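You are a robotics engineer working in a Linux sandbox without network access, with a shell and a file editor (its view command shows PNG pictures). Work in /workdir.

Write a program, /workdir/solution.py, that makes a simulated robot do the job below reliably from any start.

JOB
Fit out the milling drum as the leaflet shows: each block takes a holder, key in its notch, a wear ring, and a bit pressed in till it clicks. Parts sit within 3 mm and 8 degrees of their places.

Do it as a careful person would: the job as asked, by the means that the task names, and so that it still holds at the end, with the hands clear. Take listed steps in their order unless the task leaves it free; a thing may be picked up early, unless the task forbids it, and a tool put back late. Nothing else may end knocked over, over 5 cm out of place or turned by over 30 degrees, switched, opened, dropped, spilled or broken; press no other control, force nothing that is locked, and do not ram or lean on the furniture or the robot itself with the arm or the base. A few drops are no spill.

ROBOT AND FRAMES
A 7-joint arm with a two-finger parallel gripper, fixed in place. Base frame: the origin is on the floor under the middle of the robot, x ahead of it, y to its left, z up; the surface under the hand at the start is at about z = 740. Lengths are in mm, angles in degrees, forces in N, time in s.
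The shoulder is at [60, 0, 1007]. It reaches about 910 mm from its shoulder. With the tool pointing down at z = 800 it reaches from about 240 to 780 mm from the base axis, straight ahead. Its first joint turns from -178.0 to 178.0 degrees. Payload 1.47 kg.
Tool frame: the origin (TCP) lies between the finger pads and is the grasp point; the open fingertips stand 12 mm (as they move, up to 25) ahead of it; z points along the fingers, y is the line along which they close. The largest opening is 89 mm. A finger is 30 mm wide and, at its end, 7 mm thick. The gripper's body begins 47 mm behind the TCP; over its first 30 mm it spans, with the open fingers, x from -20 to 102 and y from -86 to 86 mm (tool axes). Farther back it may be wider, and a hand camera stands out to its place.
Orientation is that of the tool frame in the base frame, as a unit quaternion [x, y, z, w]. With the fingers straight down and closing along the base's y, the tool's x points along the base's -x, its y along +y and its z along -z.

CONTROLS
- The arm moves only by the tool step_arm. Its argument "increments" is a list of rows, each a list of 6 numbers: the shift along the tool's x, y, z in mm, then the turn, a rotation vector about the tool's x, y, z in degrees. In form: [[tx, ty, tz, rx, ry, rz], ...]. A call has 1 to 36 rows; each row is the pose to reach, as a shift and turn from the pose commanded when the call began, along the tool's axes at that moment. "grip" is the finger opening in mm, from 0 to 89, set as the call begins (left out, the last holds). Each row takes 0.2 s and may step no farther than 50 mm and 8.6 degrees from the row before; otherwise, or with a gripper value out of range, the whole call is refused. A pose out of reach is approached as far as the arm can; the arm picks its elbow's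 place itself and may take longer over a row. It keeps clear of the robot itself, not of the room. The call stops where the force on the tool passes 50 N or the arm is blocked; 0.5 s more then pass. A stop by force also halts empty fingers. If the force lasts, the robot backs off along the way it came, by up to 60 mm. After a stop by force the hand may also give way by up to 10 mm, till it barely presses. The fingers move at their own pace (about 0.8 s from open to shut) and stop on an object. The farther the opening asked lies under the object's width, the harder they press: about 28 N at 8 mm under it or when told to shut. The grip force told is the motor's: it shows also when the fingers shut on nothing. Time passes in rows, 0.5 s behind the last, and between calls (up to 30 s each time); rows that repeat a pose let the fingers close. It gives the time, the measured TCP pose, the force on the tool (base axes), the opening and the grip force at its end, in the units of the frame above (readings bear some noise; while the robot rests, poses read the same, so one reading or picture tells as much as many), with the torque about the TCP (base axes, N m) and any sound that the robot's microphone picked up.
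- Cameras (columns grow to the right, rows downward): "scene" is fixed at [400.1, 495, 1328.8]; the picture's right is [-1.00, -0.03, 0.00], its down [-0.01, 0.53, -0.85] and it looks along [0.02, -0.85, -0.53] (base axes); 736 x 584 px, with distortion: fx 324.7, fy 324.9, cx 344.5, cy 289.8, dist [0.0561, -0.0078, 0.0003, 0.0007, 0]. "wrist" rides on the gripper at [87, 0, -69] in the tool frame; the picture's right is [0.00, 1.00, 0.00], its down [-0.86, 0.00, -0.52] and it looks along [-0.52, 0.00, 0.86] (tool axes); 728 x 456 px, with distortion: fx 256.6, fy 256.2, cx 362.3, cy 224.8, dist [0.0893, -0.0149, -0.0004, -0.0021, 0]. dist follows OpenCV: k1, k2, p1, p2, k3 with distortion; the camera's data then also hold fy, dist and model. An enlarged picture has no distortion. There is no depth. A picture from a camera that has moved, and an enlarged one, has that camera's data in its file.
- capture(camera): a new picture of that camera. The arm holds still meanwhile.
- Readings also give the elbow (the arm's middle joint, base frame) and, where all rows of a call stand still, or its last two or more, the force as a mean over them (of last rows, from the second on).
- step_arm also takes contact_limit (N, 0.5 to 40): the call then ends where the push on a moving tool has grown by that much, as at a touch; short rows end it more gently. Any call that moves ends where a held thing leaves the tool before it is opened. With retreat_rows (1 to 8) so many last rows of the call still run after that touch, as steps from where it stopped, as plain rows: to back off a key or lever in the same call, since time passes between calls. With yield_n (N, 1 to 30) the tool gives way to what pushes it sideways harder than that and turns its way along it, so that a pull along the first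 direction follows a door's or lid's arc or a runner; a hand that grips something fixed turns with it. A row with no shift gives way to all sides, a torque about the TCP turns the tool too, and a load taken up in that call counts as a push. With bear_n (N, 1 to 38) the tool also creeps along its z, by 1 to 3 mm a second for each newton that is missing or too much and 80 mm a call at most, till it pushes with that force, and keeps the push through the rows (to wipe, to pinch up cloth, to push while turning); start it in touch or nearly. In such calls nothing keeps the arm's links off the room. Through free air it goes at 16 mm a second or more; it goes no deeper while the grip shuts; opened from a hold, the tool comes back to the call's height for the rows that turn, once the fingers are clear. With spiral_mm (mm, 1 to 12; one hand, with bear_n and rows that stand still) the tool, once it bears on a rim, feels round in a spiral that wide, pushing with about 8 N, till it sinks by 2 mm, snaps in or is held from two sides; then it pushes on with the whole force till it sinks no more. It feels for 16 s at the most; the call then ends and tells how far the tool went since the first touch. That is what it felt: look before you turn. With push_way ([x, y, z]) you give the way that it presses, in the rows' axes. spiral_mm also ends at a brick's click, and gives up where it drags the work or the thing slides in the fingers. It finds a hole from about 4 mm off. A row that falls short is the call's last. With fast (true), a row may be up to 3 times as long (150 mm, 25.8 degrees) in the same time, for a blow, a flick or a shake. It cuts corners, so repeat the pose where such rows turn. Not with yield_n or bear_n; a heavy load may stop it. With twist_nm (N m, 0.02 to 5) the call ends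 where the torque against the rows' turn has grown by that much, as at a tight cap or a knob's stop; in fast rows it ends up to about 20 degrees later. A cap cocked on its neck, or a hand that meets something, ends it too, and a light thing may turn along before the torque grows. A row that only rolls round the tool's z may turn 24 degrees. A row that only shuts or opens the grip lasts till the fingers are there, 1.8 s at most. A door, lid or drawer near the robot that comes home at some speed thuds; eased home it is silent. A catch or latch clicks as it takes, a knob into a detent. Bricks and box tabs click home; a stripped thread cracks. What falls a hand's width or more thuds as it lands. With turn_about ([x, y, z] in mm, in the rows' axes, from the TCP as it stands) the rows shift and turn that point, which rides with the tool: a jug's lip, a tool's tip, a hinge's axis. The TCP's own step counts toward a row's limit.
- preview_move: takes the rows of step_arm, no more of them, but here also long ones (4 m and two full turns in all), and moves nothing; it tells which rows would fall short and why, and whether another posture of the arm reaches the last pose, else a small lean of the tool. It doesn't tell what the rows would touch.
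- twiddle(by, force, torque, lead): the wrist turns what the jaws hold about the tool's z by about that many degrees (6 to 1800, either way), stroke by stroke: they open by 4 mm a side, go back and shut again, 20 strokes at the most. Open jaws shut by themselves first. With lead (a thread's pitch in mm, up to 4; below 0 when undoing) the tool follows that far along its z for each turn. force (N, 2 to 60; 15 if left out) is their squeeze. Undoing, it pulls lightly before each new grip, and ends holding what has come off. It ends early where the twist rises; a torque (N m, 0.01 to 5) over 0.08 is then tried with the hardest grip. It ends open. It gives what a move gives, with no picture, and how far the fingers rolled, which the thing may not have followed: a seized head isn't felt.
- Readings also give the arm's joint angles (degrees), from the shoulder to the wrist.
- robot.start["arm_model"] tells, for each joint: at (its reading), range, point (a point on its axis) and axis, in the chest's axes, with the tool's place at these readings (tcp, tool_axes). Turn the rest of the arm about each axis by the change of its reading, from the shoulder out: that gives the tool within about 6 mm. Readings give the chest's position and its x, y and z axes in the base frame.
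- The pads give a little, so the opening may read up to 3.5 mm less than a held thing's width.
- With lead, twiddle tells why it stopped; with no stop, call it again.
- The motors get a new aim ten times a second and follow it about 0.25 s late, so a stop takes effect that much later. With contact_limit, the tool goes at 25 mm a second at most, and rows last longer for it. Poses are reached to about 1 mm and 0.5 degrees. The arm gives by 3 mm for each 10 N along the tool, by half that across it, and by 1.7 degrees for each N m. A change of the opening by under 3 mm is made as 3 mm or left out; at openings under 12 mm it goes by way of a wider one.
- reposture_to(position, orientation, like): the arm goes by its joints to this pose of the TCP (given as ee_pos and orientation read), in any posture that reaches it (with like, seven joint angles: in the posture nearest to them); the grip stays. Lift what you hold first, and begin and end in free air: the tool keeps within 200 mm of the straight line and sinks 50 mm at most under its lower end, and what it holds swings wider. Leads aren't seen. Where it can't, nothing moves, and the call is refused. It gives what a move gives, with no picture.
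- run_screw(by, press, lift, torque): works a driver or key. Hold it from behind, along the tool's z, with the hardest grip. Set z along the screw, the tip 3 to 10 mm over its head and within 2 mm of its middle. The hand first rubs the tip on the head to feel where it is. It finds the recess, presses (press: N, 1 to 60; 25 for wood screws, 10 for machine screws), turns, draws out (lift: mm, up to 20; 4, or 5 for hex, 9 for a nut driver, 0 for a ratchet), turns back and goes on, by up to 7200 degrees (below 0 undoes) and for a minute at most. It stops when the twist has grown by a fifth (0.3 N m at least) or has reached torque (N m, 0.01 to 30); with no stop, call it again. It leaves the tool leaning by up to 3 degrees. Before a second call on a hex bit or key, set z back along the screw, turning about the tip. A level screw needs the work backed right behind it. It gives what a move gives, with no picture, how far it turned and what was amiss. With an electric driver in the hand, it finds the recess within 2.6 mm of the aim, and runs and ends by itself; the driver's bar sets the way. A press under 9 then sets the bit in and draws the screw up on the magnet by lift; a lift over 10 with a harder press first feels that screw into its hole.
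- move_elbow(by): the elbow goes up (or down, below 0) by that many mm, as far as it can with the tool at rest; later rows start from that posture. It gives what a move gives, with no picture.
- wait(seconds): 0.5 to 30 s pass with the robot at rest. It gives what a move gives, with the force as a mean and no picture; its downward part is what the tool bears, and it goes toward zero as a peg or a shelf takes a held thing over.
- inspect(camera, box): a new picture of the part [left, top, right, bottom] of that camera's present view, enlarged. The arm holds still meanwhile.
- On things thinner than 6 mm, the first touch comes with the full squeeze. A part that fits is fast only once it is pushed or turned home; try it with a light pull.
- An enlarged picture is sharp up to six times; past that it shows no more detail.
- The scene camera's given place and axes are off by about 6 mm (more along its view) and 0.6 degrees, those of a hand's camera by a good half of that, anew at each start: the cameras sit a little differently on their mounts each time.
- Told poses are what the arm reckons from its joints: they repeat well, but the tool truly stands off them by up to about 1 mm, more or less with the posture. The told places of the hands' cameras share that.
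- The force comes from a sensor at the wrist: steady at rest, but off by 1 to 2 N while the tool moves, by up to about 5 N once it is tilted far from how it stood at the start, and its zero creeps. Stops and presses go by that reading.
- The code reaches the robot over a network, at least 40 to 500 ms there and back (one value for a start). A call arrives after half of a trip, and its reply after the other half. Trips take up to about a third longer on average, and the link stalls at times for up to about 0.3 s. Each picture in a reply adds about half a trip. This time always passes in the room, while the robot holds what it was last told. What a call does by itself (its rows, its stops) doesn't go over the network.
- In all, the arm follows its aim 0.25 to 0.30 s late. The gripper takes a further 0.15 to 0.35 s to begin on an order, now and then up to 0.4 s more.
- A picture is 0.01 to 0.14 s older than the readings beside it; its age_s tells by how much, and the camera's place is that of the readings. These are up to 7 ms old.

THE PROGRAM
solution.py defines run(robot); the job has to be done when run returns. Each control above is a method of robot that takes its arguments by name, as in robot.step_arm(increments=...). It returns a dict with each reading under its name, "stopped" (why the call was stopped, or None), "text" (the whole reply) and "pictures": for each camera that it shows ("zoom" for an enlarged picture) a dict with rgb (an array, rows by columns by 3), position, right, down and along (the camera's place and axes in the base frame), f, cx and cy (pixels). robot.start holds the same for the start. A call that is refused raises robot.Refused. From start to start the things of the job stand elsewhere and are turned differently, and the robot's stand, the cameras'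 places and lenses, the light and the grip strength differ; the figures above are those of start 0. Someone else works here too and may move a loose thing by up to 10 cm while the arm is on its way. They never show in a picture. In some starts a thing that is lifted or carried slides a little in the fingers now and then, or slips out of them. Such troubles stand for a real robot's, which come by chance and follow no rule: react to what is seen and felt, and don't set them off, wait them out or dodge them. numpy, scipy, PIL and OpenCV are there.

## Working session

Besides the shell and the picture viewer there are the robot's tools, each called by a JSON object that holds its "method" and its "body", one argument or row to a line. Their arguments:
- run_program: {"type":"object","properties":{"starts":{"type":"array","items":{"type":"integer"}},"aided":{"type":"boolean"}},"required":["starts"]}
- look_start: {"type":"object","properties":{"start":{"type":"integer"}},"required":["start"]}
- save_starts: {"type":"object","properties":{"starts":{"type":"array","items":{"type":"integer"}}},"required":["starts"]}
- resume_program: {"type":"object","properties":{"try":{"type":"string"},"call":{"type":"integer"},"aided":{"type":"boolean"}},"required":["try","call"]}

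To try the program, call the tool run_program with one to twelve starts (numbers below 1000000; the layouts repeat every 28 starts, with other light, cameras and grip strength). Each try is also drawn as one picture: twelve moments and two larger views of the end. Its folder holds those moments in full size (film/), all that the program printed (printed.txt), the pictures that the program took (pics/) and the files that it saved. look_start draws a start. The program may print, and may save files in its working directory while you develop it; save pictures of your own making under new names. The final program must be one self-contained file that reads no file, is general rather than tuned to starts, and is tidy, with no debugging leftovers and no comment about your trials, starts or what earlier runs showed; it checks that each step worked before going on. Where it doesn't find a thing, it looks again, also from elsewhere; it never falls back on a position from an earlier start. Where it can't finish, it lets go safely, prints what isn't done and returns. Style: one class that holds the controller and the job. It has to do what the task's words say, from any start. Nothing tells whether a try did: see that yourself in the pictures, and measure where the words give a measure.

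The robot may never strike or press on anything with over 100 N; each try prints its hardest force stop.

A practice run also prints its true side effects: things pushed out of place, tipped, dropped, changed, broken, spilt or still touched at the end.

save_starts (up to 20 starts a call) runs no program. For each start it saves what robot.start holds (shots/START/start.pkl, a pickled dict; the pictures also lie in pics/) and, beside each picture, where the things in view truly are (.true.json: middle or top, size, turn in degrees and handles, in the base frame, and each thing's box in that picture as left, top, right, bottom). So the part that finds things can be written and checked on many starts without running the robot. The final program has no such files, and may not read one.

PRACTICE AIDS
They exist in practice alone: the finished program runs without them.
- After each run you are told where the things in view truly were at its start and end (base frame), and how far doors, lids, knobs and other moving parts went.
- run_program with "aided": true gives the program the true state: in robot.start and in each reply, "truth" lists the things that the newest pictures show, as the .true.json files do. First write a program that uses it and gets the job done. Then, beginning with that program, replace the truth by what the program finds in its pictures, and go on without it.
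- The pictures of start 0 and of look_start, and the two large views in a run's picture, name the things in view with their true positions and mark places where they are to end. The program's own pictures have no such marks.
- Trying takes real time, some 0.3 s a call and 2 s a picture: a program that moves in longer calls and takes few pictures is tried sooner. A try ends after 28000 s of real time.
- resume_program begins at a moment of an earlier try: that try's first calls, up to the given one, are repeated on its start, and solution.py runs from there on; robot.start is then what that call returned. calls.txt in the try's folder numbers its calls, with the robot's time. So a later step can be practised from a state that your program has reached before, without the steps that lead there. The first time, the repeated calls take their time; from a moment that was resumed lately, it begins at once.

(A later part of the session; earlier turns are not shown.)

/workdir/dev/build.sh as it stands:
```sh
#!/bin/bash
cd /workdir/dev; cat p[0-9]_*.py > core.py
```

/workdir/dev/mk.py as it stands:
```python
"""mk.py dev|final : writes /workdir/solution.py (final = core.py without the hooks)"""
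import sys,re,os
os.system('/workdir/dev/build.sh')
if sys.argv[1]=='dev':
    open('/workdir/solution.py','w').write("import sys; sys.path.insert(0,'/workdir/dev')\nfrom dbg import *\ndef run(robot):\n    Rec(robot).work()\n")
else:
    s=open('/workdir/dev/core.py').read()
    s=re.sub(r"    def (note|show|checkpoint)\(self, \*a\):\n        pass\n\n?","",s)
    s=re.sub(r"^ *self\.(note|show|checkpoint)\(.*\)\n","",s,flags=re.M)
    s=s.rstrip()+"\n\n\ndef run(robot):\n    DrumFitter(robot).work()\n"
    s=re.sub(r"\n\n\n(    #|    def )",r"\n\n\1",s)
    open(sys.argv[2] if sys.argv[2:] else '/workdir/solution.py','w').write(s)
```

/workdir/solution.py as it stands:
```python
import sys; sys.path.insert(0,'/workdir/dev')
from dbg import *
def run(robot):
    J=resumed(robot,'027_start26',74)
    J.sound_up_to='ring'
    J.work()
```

```bash
cd /workdir; cat dev/p7_hand.py
```

```text
    # ------------------------------------------------------------ looking at one part

    @staticmethod
    def middle(thing):
        return apply(thing.pose, Z * MIDDLE[thing.kind])

    def refit(self, thing, views, reaches=(4, 3, 2, 1.5, 1), stiffness=0.0):
        """Refines a part's pose in these pictures; returns how well they bear it out."""
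        model = self.model(thing.kind, self.middle(thing), thing, keyed=thing.keyed)
        T = self.fit(thing.pose, model, views, reaches, stiffness + np.r_[np.zeros(5), not thing.keyed])
        mark = self.agreement(T, model, views)
        self.note('refit', thing.kind, mark, inverse(thing.pose) @ T)
        if mark > SURE:
            thing.pose = self.settled(thing.kind, T)
        return mark

    def examine(self, thing):
        """Looks closely at a loose part for its exact pose, and for a holder's key."""
        kind, spot = thing.kind, self.middle(thing)
        on_rim = kind == 'ring' and thing.pose[2, 2] < 0.8
        views = self.close_look(spot, 3 if kind == 'holder' else 2,
                                facing=thing.pose[:3, 2] if on_rim else None)
        thing.keyed = False
        if self.refit(thing, views) < GOOD:
            model = self.model(kind, spot, thing)
            T, mark = (self.any_ring(spot, model, views) if kind == 'ring'
                       else self.second_thoughts(kind, thing.pose, model, views))
            self.note('second thoughts', mark, inverse(thing.pose) @ T)
            showing = sum(self.agreement(T, model, [view]) > FAINT for view in views)
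            if mark < SURE or showing < 2 or self.clashes(kind, T, thing):
                self.refuted[kind].append(spot)
                raise Lost(f"the {kind} isn't where it was", thing)
            thing.pose = self.settled(kind, T)
        if thing.kind == 'holder':
            for _ in range(3):
                self.find_key(thing, views)
                guess = thing.pose[:3, 0]
                views += self.close_look(self.middle(thing), 1, facing=guess + 0.5 * Z)
                if self.refit(thing, views[-1:], (1,), 1e3) < FAINT:
                    raise Lost("the holder isn't where it was", thing)
                lead = self.find_key(thing, views)
                self.note('key', lead, angle(guess, thing.pose[:3, 0]))
                if lead > 5 and angle(guess, thing.pose[:3, 0]) < 45:
                    break
            else:
                raise Lost("couldn't make out the holder's key", thing)
            thing.keyed = True
            self.refit(thing, views, (2, 1.5, 1, 1))
        thing.examined, thing.mark = True, 1.0

    def look_in_hand(self, view):
        """Measures how the part sits in the fingers; returns how far it has slid or turned."""
        thing = self.held
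        T = self.tool @ thing.in_hand
        closing = self.tool[:3, :3] @ (0.01, 1, 0)
        start = frame(apply(T, Z * MIDDLE[thing.kind]), T[:3, 2], np.cross(closing, T[:3, 2]))
        inner = inverse(start) @ T
        whole = self.model(thing.kind, start[:3, 3], thing, keyed=thing.keyed)

        def model(F, view):
            return whole(F @ inner, view)

        reaches, stiffness = (3, 2, 1.5, 1, 0.7, 0.7), [0.1, 0.3, 0.1, 3, 0.05, 0.3]
        F, mark = self.best_fit(start @ pose(np.outer((0, -5, 5), Z)), model, [view], reaches, stiffness)
        for pitches in (np.arange(-30, 31, 10), np.outer(np.arange(40, 131, 10), (1, -1)).ravel()):
            if mark < GOOD + 0.05:
                starts = [pose(self.tool[:3, :3] @ (x, 0, z)) @ start @ spin(Y, pitch)
                          for x, z, pitch in product((-12, -6, 0, 6, 12), (-6, 0, 6, 12, 18), pitches)]
                F, mark = max((F, mark), self.best_fit(starts, model, [view], (4,) + reaches, stiffness),
                              key=lambda found: found[1])
        slide = inverse(start) @ F
        self.note('in hand', mark, slide)
        self.show(view, model(F, view))
        if mark < SURE + 0.08:
            raise Trouble(f"couldn't make out the {thing.kind} in the fingers")
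        thing.in_hand = inverse(self.tool) @ F @ inner
        return max(np.linalg.norm(slide[:3, 3]), np.linalg.norm(turn_of(slide)))

    def look_at_seat(self, view, block):
        """The shift by which the place for the held part lies off its reckoned place."""
        held, face = self.held, self.drum @ BLOCKS[block]
        hiding = placed(self.tool @ held.in_hand, SHAPES[held.kind] + SHAPES['key'] * held.keyed) + [
            s for t in self.things if t.block not in (None, block) for s in placed(t.pose, SHAPES[t.kind])]
        below = [(self.model(t.kind, face[:3, 3], t), inverse(face) @ t.pose)
                 for t in self.things if t.block == block]

        def model(F, view):
            edges = np.vstack([whole(F @ inner, view) for whole, inner in below]
                              or [self.drum_edges(F @ inverse(BLOCKS[block]), view)])
            edges = edges[np.linalg.norm(edges[:, :3] - F[:3, 3], axis=1) < 70]
            return edges[self.in_sight(view, edges[:, :3], hiding, -0.5)]

        F = self.fit(face, model, [view], (3, 2, 1.5, 1, 0.7), [0.5, 0.5, 3, 300, 300, 300])
        mark = self.agreement(F, model, [view])
        self.note('seat', mark, inverse(face) @ F, len(model(F, view)))
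        self.show(view, model(F, view))
        if below and mark < SURE + 0.03 and len(model(F, view)) > 35 and not self.setbacks[held.kind][block]:
            self.sound_up_to = None
            raise Trouble("the block doesn't look as it should")
        return F @ inverse(face) if mark > SURE else np.eye(4)

    def show(self, *a):
        pass

    # ------------------------------------------------------------ taking and putting down

    def spare_opening(self, tool, way, width, solids):
        """The widest opening round a part of this width that the things beside it allow."""
        path = pose(np.outer([0, 12, 30], way)) @ tool
        for opening in (width + 24, width + 18, width + 13):
            points = self.hand_points(opening)
            if min(gap(apply(path, points), solids).min() - 3,
                   apply(tool, points)[:, 2].min() - self.bench - 1) > 0:
                return opening
        return width + 8

    def approach(self, plan, way):
        """Takes the hand to 55 mm short of the plan's grip, and returns that grip's present pose."""
        thing = plan.thing
        goal = thing.pose @ plan.grip
        self.travel(pose(55 * way) @ goal, then=goal)
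        view = self.photograph(apply(thing.pose, SURFACE[thing.kind] * (1.6, 1.6, 1)))
        in_view = len(self.model(thing.kind, self.middle(thing), thing)(thing.pose, view)) > 25
        if in_view and self.refit(thing, [view], (3, 2, 1.5, 1), np.r_[2, 2, 2, 3, 3, 3]) < FAINT:
            self.mishaps.append(goal)
            raise Lost(f"the {thing.kind} isn't where it was", thing)
        return thing.pose @ plan.grip

    def take(self, plan):
        """Grips a part and lifts it a little."""
        thing = plan.thing
        goal = thing.pose @ plan.grip
        way = self.way_out(goal, plan.width, self.obstacles(thing))
        opening = self.spare_opening(goal, way, plan.width, self.obstacles(thing))
        self.set_grip(opening)
        goal = self.approach(plan, way)
        self.follow([pose(40 * way) @ goal, goal], 5, contact_limit=4)
        self.note('down', inverse(goal) @ self.tool, self.reply['stopped'])
        arrived, thing.examined = self.offset(goal) < 2.5, False
        if arrived:
            self.set_grip(0)
            self.note('grip', self.opening, plan.width, self.reply['force'])
        if not arrived or not (-1.6 if thing.keyed else -4) < self.opening - plan.width < 1.5:
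            self.mishaps.append(goal)
            self.set_grip(opening)
            self.follow([pose(55 * way) @ goal], 8)
            raise Trouble(f"the fingers didn't get a true hold of the {thing.kind}")
        thing.in_hand = inverse(self.tool) @ thing.pose
        thing.in_hand[1, 3] += (inverse(plan.grip) - thing.in_hand)[1] @ (0, 0, MIDDLE[thing.kind], 1)
        thing.width, self.held = self.opening, thing
        lift = self.lift()
        self.follow([pose(lift) @ self.tool], np.linalg.norm(lift) / 5.5)
        self.note('lift', self.opening, self.reply['force'], self.reply['stopped'], lift.round())

    def lift(self):
        """The shift that frees the held part: along a bore, straight up, or aslant from under a
        ledge and away from the bench's edge."""
        T, solids = self.tool @ self.held.in_hand, self.obstacles()
        if T[2, 2] > 0.7 and gap(T[None, :3, 3], solids)[0] < -3:
            return 50 * T[:3, 2]
        ways = level(heading(self.drum[:3, 0]) + np.arange(0, 360, 45))
        shifts = np.vstack([30 * Z] + [ways * aside + Z * up for aside, up in (
            (12, 30), (30, 75), (60, 75), (30, 30), (55, 30), (90, 30))])
        path = pose(np.multiply.outer(np.linspace(0.2, 1, 5), shifts)) @ self.tool
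        onward = pose(np.outer((20, 45), Z))[:, None] @ path[-1]
        room = self.room(np.concatenate([path, onward]), self.moving_points(), solids, 8)
        edge = apply(inverse(self.drum), self.middle(self.held) + shifts)[:, 0] - BENCH_X[0]
        costs = (np.minimum(self.postures(path[-1], self.joints)[1], 6) + np.linalg.norm(shifts, axis=1) / 60
                 + 2 * np.maximum(0, 2 - room[:5].min(0)) + np.maximum(0, 1 - room[5:].min(0)) / 2
                 + np.maximum(0, 100 - edge) / 20)
        return shifts[costs.argmin()]

    def let_go(self, way):
        """Opens the fingers and draws the hand back."""
        thing, self.held = self.held, None
        thing.pose = self.tool @ thing.in_hand
        self.set_grip(self.spare_opening(self.tool, way, self.opening + 2, self.obstacles(thing)))
        self.follow([pose(way * 55) @ self.tool], 10)

    def view_of_held(self, *more):
        thing = self.held
        return self.photograph(np.vstack([apply(self.tool @ thing.in_hand, (
            SURFACE[thing.kind] * (1.3, 1.3, 1.15) - 8 * Z)), *more]))

    def lower(self, goal):
        """Lowers the held part till it rests on something, and leaves it there."""
        self.follow([goal], 2, contact_limit=3)
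        self.note('lowered', inverse(goal) @ self.tool, self.reply['stopped'])
        self.let_go(self.way_out(self.tool, self.opening, self.obstacles()))

    def put_down(self, plan):
        """Puts the held part down on the bench."""
        thing = self.held
        for _ in range(3):
            self.travel(pose(Z * 30) @ plan.goal @ inverse(thing.in_hand), then=plan.goal @ plan.grip)
            if self.look_in_hand(self.view_of_held()) < 10:
                goal = plan.goal @ inverse(thing.in_hand)
                self.follow([pose(Z * 12) @ goal], 10)
                return self.lower(pose(Z * -4) @ goal)
            self.follow([pose(Z * 40) @ self.tool], 10)
            plan = self.put_down_plan()
            if plan.cost == np.inf:
                break
        raise Trouble(f'the {thing.kind} turned in the fingers')

    def shove(self, plan):
        """Pushes or rolls a part over the bench with the shut fingers."""
        thing = plan.thing
        self.set_grip(0)
        goal = self.approach(plan, Z)
        self.follow([pose(Z * 35) @ goal, goal], 4, contact_limit=3)
        self.note('down', inverse(goal) @ self.tool, self.reply['stopped'])
        arrived, stroke = self.offset(goal) < 2.5, pose(plan.way * plan.stroke)
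        if arrived and plan.act == 'roll':
            bearing = dict(bear_n=4, push_way=(-self.tool[2, :3]).tolist())
            self.follow([self.tool] * 4, **bearing)
            self.note('bears', (self.tool - goal)[:3, 3], self.reply['force'])
            self.follow([stroke @ self.tool], 1.5, **bearing)
        elif arrived:
            # A bit rolls on at the speed it was pushed with.
            self.follow([stroke @ goal], 1.2 if thing.kind == 'bit' else 3, contact_limit=7)
        self.note('shoved', (self.tool - goal)[:3, 3].round(), self.reply['force'], self.reply['stopped'])
        share = np.clip((self.tool - goal)[:3, 3] @ plan.way / plan.stroke, 0, 1)
        if share * plan.stroke < 15:
            self.mishaps.append(goal)
        thing.pose, thing.examined = pose(plan.way * plan.length * share) @ thing.pose, False
        back = pose(plan.way * -2.5 * (arrived and plan.act == 'shove')) @ self.tool
        self.follow([back, pose(Z * 55) @ back], 8)

    # ------------------------------------------------------------ fitting

    def held_at(self, seat, height, roll=0.0):
        """The tool pose that has the held part this far out of its seat."""
        return seat @ pose(Z * height, Z * roll) @ inverse(self.held.in_hand)

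    def short_of(self, seat):
        """How far the held part still stands out of its seat."""
        return (inverse(seat) @ self.tool @ self.held.in_hand)[2, 3]

    def line_up(self, seat, block):
        """Brings the held part just before its seat; returns the seat as measured there."""
        thing, hover = self.held, TRAVEL[self.held.kind] + 16
        for _ in range(3):
            self.travel(self.held_at(seat, hover),
                        then=self.held_at(seat, overhang(thing.kind, inverse(thing.in_hand))))
            view = self.view_of_held(apply(seat, barrel((32, TRAVEL[thing.kind]))))
            slid = self.look_in_hand(view)
            if thing.keyed and abs(self.opening - thing.width) > 1.5:
                raise Trouble('the holder rolled in the fingers')
            if slid < 4.5:
                return self.look_at_seat(view, block) @ seat
            seats, costs = self.fittings(thing, block, inverse(thing.in_hand)[None],
                                         np.array([self.opening]))
            if costs[0] == np.inf:
                break
            seat = seats[0]
        raise Trouble(f'the {thing.kind} slid too far in the fingers')

    def slide_in(self, seat):
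        """Slides the held part into its seat by feel; returns whether it is safe to let go of."""
        kind = self.held.kind
        entry, end = TRAVEL[kind], overhang(kind, inverse(self.held.in_hand)) - 3
        self.follow([self.held_at(seat, entry + 7)], 5)
        met = self.follow([self.held_at(seat, end)], 1.5, contact_limit=7)
        self.note('in', inverse(seat) @ self.tool @ self.held.in_hand, self.reply['force'])
        if met and self.short_of(seat) > entry - 3.5:
            way = -seat[:3, 2] @ self.tool[:3, :3]
            self.read(self.robot.step_arm(increments=[[0.0] * 6], bear_n=8, spiral_mm=5,
                                          push_way=way.tolist()))
            self.note('spiral', inverse(seat) @ self.tool @ self.held.in_hand, self.reply['stopped'])
            seat = seat @ pose((inverse(seat) @ self.tool @ self.held.in_hand)[:3, 3] * (1, 1, 0))
            if self.short_of(seat) > entry - 3.5:
                return False
        if kind == 'bit':
            met = self.follow([self.held_at(seat, end - 4)], 1.2, contact_limit=26, yield_n=2) or met
            self.note('push', inverse(seat) @ self.tool @ self.held.in_hand, end + 3, self.reply['force'], self.clicked())
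            return bool(met or self.clicked()) and self.short_of(seat) < RETAINED + 2
        if self.short_of(seat) > 1.5:
            self.follow([self.held_at(seat, end)], 1.5, contact_limit=12, yield_n=2)
            self.note('on', inverse(seat) @ self.tool @ self.held.in_hand, self.reply['force'])
        rest = self.short_of(seat)
        if kind == 'holder' and 5 < rest < 16:
            # The key rests on the block's face: feel to both sides for the notch.
            for roll in np.outer(np.arange(3, 25, 3), (1, -1)).ravel():
                self.follow([self.held_at(seat, rest + 3, roll)], 2)
                self.follow([self.held_at(seat, end, roll)], 1.5, contact_limit=6)
                self.note('notch', roll, self.short_of(seat))
                if self.short_of(seat) < rest - 3:
                    self.follow([self.held_at(seat, end, roll)], 1.5, contact_limit=10, yield_n=2)
                    break
        return self.short_of(seat) < min(5, entry / 2)

    def clicked(self):
        return any(word in ' '.join(self.sounds) for word in ('snap', 'click'))

    def fit_held(self, plan, block):
        """Puts the held part into its seat and lets go of it."""
        thing, axis = self.held, plan.goal[:3, 2]
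        try:
            for _ in range(3):
                seat = self.line_up(plan.goal, block)
                self.sounds.clear()
                if self.slide_in(seat):
                    break
                self.follow([pose(axis * (TRAVEL[thing.kind] + 16 - self.short_of(seat))) @ self.tool], 5)
            else:
                raise Trouble(f"the {thing.kind} wouldn't go into its seat")
        except Lost:
            if np.linalg.norm((thing.pose - plan.goal)[:3, 3]) > 110:
                raise
            self.set_grip(50)
            self.follow([pose(axis * 55) @ self.tool], 10)
            thing.block, thing.home, self.sound_up_to = block, False, None
            return self.check_fitted([thing])
        self.let_go(axis)
        thing.block, thing.clicked = block, self.clicked()
        thing.home = thing.kind != 'bit'
        view = self.photograph(apply(thing.pose, SURFACE[thing.kind] * (1.5, 1.5, 1)))
        if self.refit(thing, [view], (3, 2, 1.5, 1), np.r_[1, 1, 2, 1, 1, 1]) < SURE:
            self.check_fitted([thing])
        elif thing.home:
            thing.pose = plan.goal

    def bear_down(self, start, goal, axis, clicked):
        """Presses along an axis till the click. A side load would jam a bit, and the arm gives way
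        aslant, so each short step also steers: till the click by the load, then over the goal."""
        self.follow([pose(3 * axis) @ start], 4)
        unloaded, aim, relief = np.array(self.reply['force']), self.tool[:3, 3], 0
        for _ in range(30):
            load, clicked = self.reply['force'] - unloaded, clicked or self.clicked()
            push, short = load @ axis, (self.tool - goal)[:3, 3] @ axis
            relief = 0 if clicked else relief + (load - push * axis) / 8
            miss = ((goal if push > 4 else start) - self.tool)[:3, 3] + relief
            aside = miss - (miss @ axis) * axis
            seated = clicked and push > 10
            self.note('bear', push, short, aside @ self.drum[:3, :3], (load - push * axis) @ self.drum[:3, :3], self.sounds[-1])
            if (seated and np.linalg.norm(aside) < 1) or push > 43 or short < -5:
                break
            step = aside / max(1, np.linalg.norm(aside) / 2)
            step -= 0 if seated else axis * min(2.5, (47 - push) / 6)
            aim = aim + step
            if self.read(self.robot.step_arm(increments=[[*step @ self.tool[:3, :3], 0, 0, 0]]))['stopped']:
                return
        uphill = unit(Z - axis * axis[2])
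        self.follow([pose(self.tool[:3, 3] - aim + 1.5 * uphill) @ self.tool], 2)

    def press(self, thing):
        """Pushes a bit home with the shut fingertips till it clicks, and sets its stack upright."""
        seat = self.seat('bit', thing.block)
        axis, tip = seat[:3, 2], apply(thing.pose, Z * 97)
        # The stack sags towards the notch: the tip is led a little past upright, and the fingertips'
        # long side runs that way.
        homeward = apply(seat, (-1, 0, 97)) - tip
        rolls, leans = np.arange(0, 360, 30), np.array([0, -12, 12, -24, 24])[:, None]
        tools = (frame(tip, axis, seat[:3, 0]) @ spin(Z, rolls) @ spin(Y, 180 + leans)
                 @ pose(-Z * fingertip(0)))
        costs = (self.rate(pose(homeward) @ tools, 0, axis, self.obstacles(thing), 25 - homeward @ axis)
                 + np.abs(leans) / 8 + 2 * np.abs(level(rolls)[:, 1]))
        start = tools.reshape(-1, 4, 4)[costs.argmin()]
        goal = pose(homeward) @ start
        self.travel(pose(25 * axis) @ start, then=goal)
        self.set_grip(0)
        self.sounds.clear()
        self.bear_down(start, goal, axis, thing.clicked)
        self.note('press', angle(start[:3, 2], -axis), self.sounds, self.reply['force'], inverse(goal) @ self.tool, homeward @ seat[:3, :3])
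        thing.clicked = thing.clicked or self.clicked()
        self.follow([pose(30 * axis) @ self.tool], 8)
        if thing.clicked:
            thing.pose, thing.home = seat, True
        else:
            self.mishaps.append(goal)
            self.check_fitted([thing])
```

```bash
cd /workdir; cat dev/p8_job.py; cat dev/dbg.py
```

```text
    # ------------------------------------------------------------ the job

    def fitted(self, kind, block):
        return next((t for t in self.things if t.kind == kind and t.block == block), None)

    def done(self, kind, block):
        thing = self.fitted(kind, block)
        return thing is not None and thing.home

    def check_fitted(self, things):
        """Looks closely at these parts to learn whether they sit in their seats."""
        seats = [self.seat(thing.kind, thing.block) for thing in things]
        middles = np.array([apply(seat, Z * MIDDLE[t.kind]) for t, seat in zip(things, seats)])
        views = self.close_look(middles.mean(0), 2, 35 + 30 * len(things))
        for thing, seat, middle in zip(things, seats, middles):
            model = self.model(thing.kind, middle, thing)
            starts = [thing.pose, *seat @ pose(np.outer(np.arange(0, TRAVEL[thing.kind], 4), Z))]
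            T, mark = self.best_fit(starts, model, views, (3, 2.5, 2, 1.5, 1), [0.5, 0.5, 0.1, 1, 1, 1])
            if mark < GOOD and thing.kind == 'ring':
                T, mark = self.second_thoughts('ring', seat, model, views)
            x, y, z = (apply(T, Z * MIDDLE[thing.kind]) - middle) @ seat[:3, :3]
            tilt = angle(T[:3, 2], seat[:3, 2])
            self.note('check', thing.kind, thing.block, mark, np.round([x, y, z], 1), tilt)
            if mark < SURE or z < -5:
                raise Lost(f"the {thing.kind} isn't in its seat", thing)
            thing.pose, thing.home = T, np.hypot(x, y) < 2.6 and z < 2.2 and tilt < 5
            if not thing.home:
                # A bit has to be pressed on: pulling at it would lift its holder out.
                thing.block = thing.block if thing.kind == 'bit' else None
                raise Trouble(f"the {thing.kind} doesn't sit right")

    def check_drum(self):
        """Looks over the topmost fitted part of each block, two blocks at a time."""
        for pair in ((3, 2), (1, 0)):
            stacks = [[self.fitted(kind, block) for kind in PARTS if self.fitted(kind, block)]
                      for block in pair]
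            tops = [stack[-1] for stack in stacks if stack and stack[-1].home]
            if tops:
                self.check_fitted(tops)

    def look_round(self, near=None):
        """Looks for the parts that are missing: first about this spot, then all over the bench."""
        views = [] if near is None else self.survey(near)
        if views:
            self.find_things(views)
        if not views or any(self.missing(kind) for kind in PARTS):
            views += self.survey()
            self.forget(*self.loose('leaflet', *STANDS))
            for thing in self.loose(*PARTS):
                thing.examined, best = False, self.nearest_views(views, self.middle(thing))
                if self.refit(thing, best, (3, 2, 2)) < SURE:
                    self.forget(thing)
            self.find_things(views)
            self.suspect_rings(views)
        self.note('found', [self.missing(kind) for kind in PARTS])

    def advance(self, kind, block):
        """Takes the next step towards this block's part of this kind."""
        if self.fitted(kind, block):
            return self.press(self.fitted(kind, block))
        if not self.loose(kind):
            self.look_round()
            raise Trouble(f'had to look for a {kind}')
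        plan = self.choose(kind, block)
        if not plan.thing.examined:
            return self.examine(plan.thing)
        self.note('plan', plan)
        if plan.act in ('shove', 'roll'):
            return self.shove(plan)
        self.take(plan)
        return self.fit_held(plan, block) if plan.act == 'fit' else self.put_down(plan)

    def free_hand(self):
        """Puts the held part down in the open, by feel, however it hangs in the fingers."""
        plan = self.put_down_plan()
        if plan.cost < np.inf:
            goal = plan.goal @ plan.grip
        else:
            spots = self.free_spots(self.held)
            if not spots:
                raise Trouble('found no open place on the bench')
            goal = frame(spots[0][0] + 40 * Z, -Z, spots[0][0] - self.shoulder)
        self.travel(pose(Z * 100) @ goal, self.bench + 320, goal)
        self.lower(pose(Z * (self.bench - goal[2, 3])) @ goal)

    def lay_down(self):
        """Lowers what is still held straight down, and lets go where it comes to rest."""
        if self.held is not None:
            with suppress(Lost):
                self.lower(pose(Z * (self.bench - self.tool[2, 3])) @ self.tool)

    def recover(self, trouble):
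        """Gets back to an empty hand and to known places for all things."""
        for _ in range(3):
            print(f'Setback: {trouble}.')
            try:
                if isinstance(trouble, Lost):
                    spot = self.middle(trouble.thing)
                    self.forget(trouble.thing)
                    self.look_round(spot)
                    if spot[2] > self.bench + 70:
                        self.sound_up_to = None
                elif self.held is not None:
                    self.free_hand()
                return
            except Trouble as further:
                trouble = further
        self.lay_down()

    def next_job(self):
        """The kind of part and the block that are next in the leaflet's order, if any is left."""
        for stage, kind in enumerate(PARTS):
            blocks = [block for block in range(len(BLOCKS)) if self.setbacks[kind][block] < 9
                      and not self.done(kind, block) and all(self.done(k, block) for k in PARTS[:stage])]
            if blocks:
                return kind, min(blocks, key=lambda block: self.setbacks[kind][block] // 3)
        return 'end', None

    def fit_all(self):
        """Works till the drum is done, and looks it over between stages and after a fall."""
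        for _ in range(200):
            kind, block = self.next_job()
            self.checkpoint(f'{kind} {block}')
            try:
                if self.sound_up_to != kind:
                    self.check_drum()
                    self.sound_up_to = kind
                if block is None:
                    return
                self.advance(kind, block)
            except (Trouble, self.robot.Refused) as trouble:
                if block is not None:
                    self.setbacks[kind][block] += 1
                self.recover(trouble)

    def withdraw(self):
        """Empties the hand, lifts it clear and opens it."""
        self.lay_down()
        up = self.raised(self.tool, self.bench + 340, self.joints)
        self.follow([pose(Z * 60) @ self.tool] if up is None else up[0])
        self.set_grip(89)

    def checkpoint(self, *a):
        pass

    def take_stock(self):
        """Finds the drum and all that lies about it."""
        views = self.find_drum()
        views += self.survey()
        self.find_things(views)
        self.suspect_rings(views)
        self.note('found', [self.missing(kind) for kind in PARTS])

    def work(self):
        try:
            self.take_stock()
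            self.fit_all()
        except (Trouble, self.robot.Refused) as trouble:
            print(f'Giving up: {trouble}.')
        with suppress(Trouble, self.robot.Refused):
            self.withdraw()
        undone = [f'the {kind} of block {block + 1}' for kind in PARTS
                  for block in range(len(BLOCKS)) if not self.done(kind, block)]
        print('Not done: ' + ', '.join(undone) + '.' if undone else 'The drum is fitted out.')
import sys, pickle, time, os, copy
sys.path.insert(0,'/workdir/dev')
from core import *
np.set_printoptions(suppress=True,precision=2,linewidth=170)
class Count:
    def __init__(s,r,n=0): s.r=r; s.start=r.start; s.Refused=r.Refused; s.n=n
    def __getattr__(s,k):
        f=getattr(s.r,k)
        def g(**a):
            s.n+=1; return f(**a)
        return g
def fmt(x):
    if isinstance(x,np.ndarray) and x.shape==(4,4): return f'{x[:3,3].round(1)}{turn_of(x).round(1)}'
    if isinstance(x,(float,np.floating)): return f'{x:.2f}'
    if isinstance(x,SimpleNamespace):
        d=-x.grip[2,:3]; t=x.thing
        return f"{x.act} {t.kind} at {t.pose[:3,3].round()} tilt {angle(t.pose[:3,2],Z):.0f} cost {x.cost:.1f} pitch {np.degrees(np.arctan2(d[0],d[2])):.0f} "+(f"w{x.width:.0f} goal {x.goal[:3,3].round()} {x.goal[2,2]:.1f}" if x.act not in('shove','roll') else f"{(x.way*x.length).round()}")
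    return str(x)[:60]
class Rec(DrumFitter):
    nview=0; quiet=('try',)
    def __init__(s,robot,state=None):
        if state is None: super().__init__(Count(robot))
        else:
            s.__dict__.update(pickle.load(open(state,'rb'))); s.robot=Count(robot,s.calls); s.read(robot.start)
    def checkpoint(s,tag=''):
        s.calls=s.robot.n; d={k:v for k,v in s.__dict__.items() if k not in('robot','reply')}
        s.log(f'== state {s.calls} {tag} t={s.reply["t"]:.0f}')
    def note(s,*a):
        s.log(f'[{s.robot.n} v{s.nview}]',*map(fmt,a))
    def log(s,*a):
        with open('log.txt','a') as f: print(*a,file=f)
    def recover(s,t):
        s.log(f'[{s.robot.n} v{s.nview}] !!!',t); super().recover(t)
    def read(s,r):
        if r.get('heard') and hasattr(s,'drum'): s.log(f'[{s.robot.n}] heard',r['heard'])
        if r.get('stopped') and 'as much as was asked' not in r['stopped']: s.log(f'[{s.robot.n}] STOP',r['stopped'][:110])
        return super().read(r)
    def show(s,v,P):
        im=getattr(v,'drawn',None)
        if im is None: im=v.drawn=v.rgb.copy()
        for u in s.pixels(v.camera,v.lens,P[:,:3]):
            if abs(u).max()<2000: cv2.circle(im,(int(u[0]*16),int(u[1]*16)),16,(255,0,255),-1,cv2.LINE_AA,4)
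        cv2.imwrite(f'show{v.n:03d}.png',im[...,::-1])
    def view(s,picture,on_hand=True):
        v=super().view(picture,on_hand)
        s.nview+=1; v.n=s.nview
        ok,buf=cv2.imencode('.png',picture['rgb'])
        pickle.dump(dict(pic={k:x for k,x in picture.items() if k!='rgb'},png=buf,tool=s.tool,opening=s.opening,mount=s.mount,drum=s.drum,on_hand=on_hand,
            things=[SimpleNamespace(**{k:x for k,x in vars(t).items() if k!='views'}) for t in s.things],held=[t is s.held for t in s.things]),open(f'v{s.nview:03d}.pkl','wb'))
        return v
    def take_stock(s):
        if s.drum is None: super().take_stock()
    def route(s,goal,like,floor):
        way=super().route(goal,like,floor)
        if way is None: pickle.dump((goal,like,floor,{k:v for k,v in s.__dict__.items() if k not in('robot','reply')}),open(f'noway{s.robot.n:03d}.pkl','wb'))
        return way
def resumed(robot,run,k):
    d=pickle.load(open(f'/workdir/runs/{run}/v{k:03d}.pkl','rb')); n=int(run.split('start')[1])
    first=pickle.load(open(f'/workdir/shots/{n if os.path.exists(f"/workdir/shots/{n}") else n%28}/start.pkl','rb'))
    now=robot.start
    class R:
        start=dict(first,**{a:b for a,b in now.items() if a!='pictures'}); Refused=robot.Refused
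        def __getattr__(s,k): return getattr(robot,k)
    J=Rec(R()); J.mount=d['mount']; J.drum=d['drum']; J.bench=J.drum[2,3]; J.things=d['things']
    J.held=next((t for t,h in zip(J.things,d['held']) if h),None)
    return J
```

```bash
cd /workdir; python3 dev/mk.py dev; cat solution.py; python3 -c "import sys; sys.path.insert(0,'dev'); import core"; df -h /workdir | tail -1; ls runs | tail -5
```

```text
import sys; sys.path.insert(0,'/workdir/dev')
from dbg import *
def run(robot):
    Rec(robot).work()
/dev/vda        252G  5.3G   76G   7% /
030_start22
031_start21
032_start21
033_start23
034_start26
```

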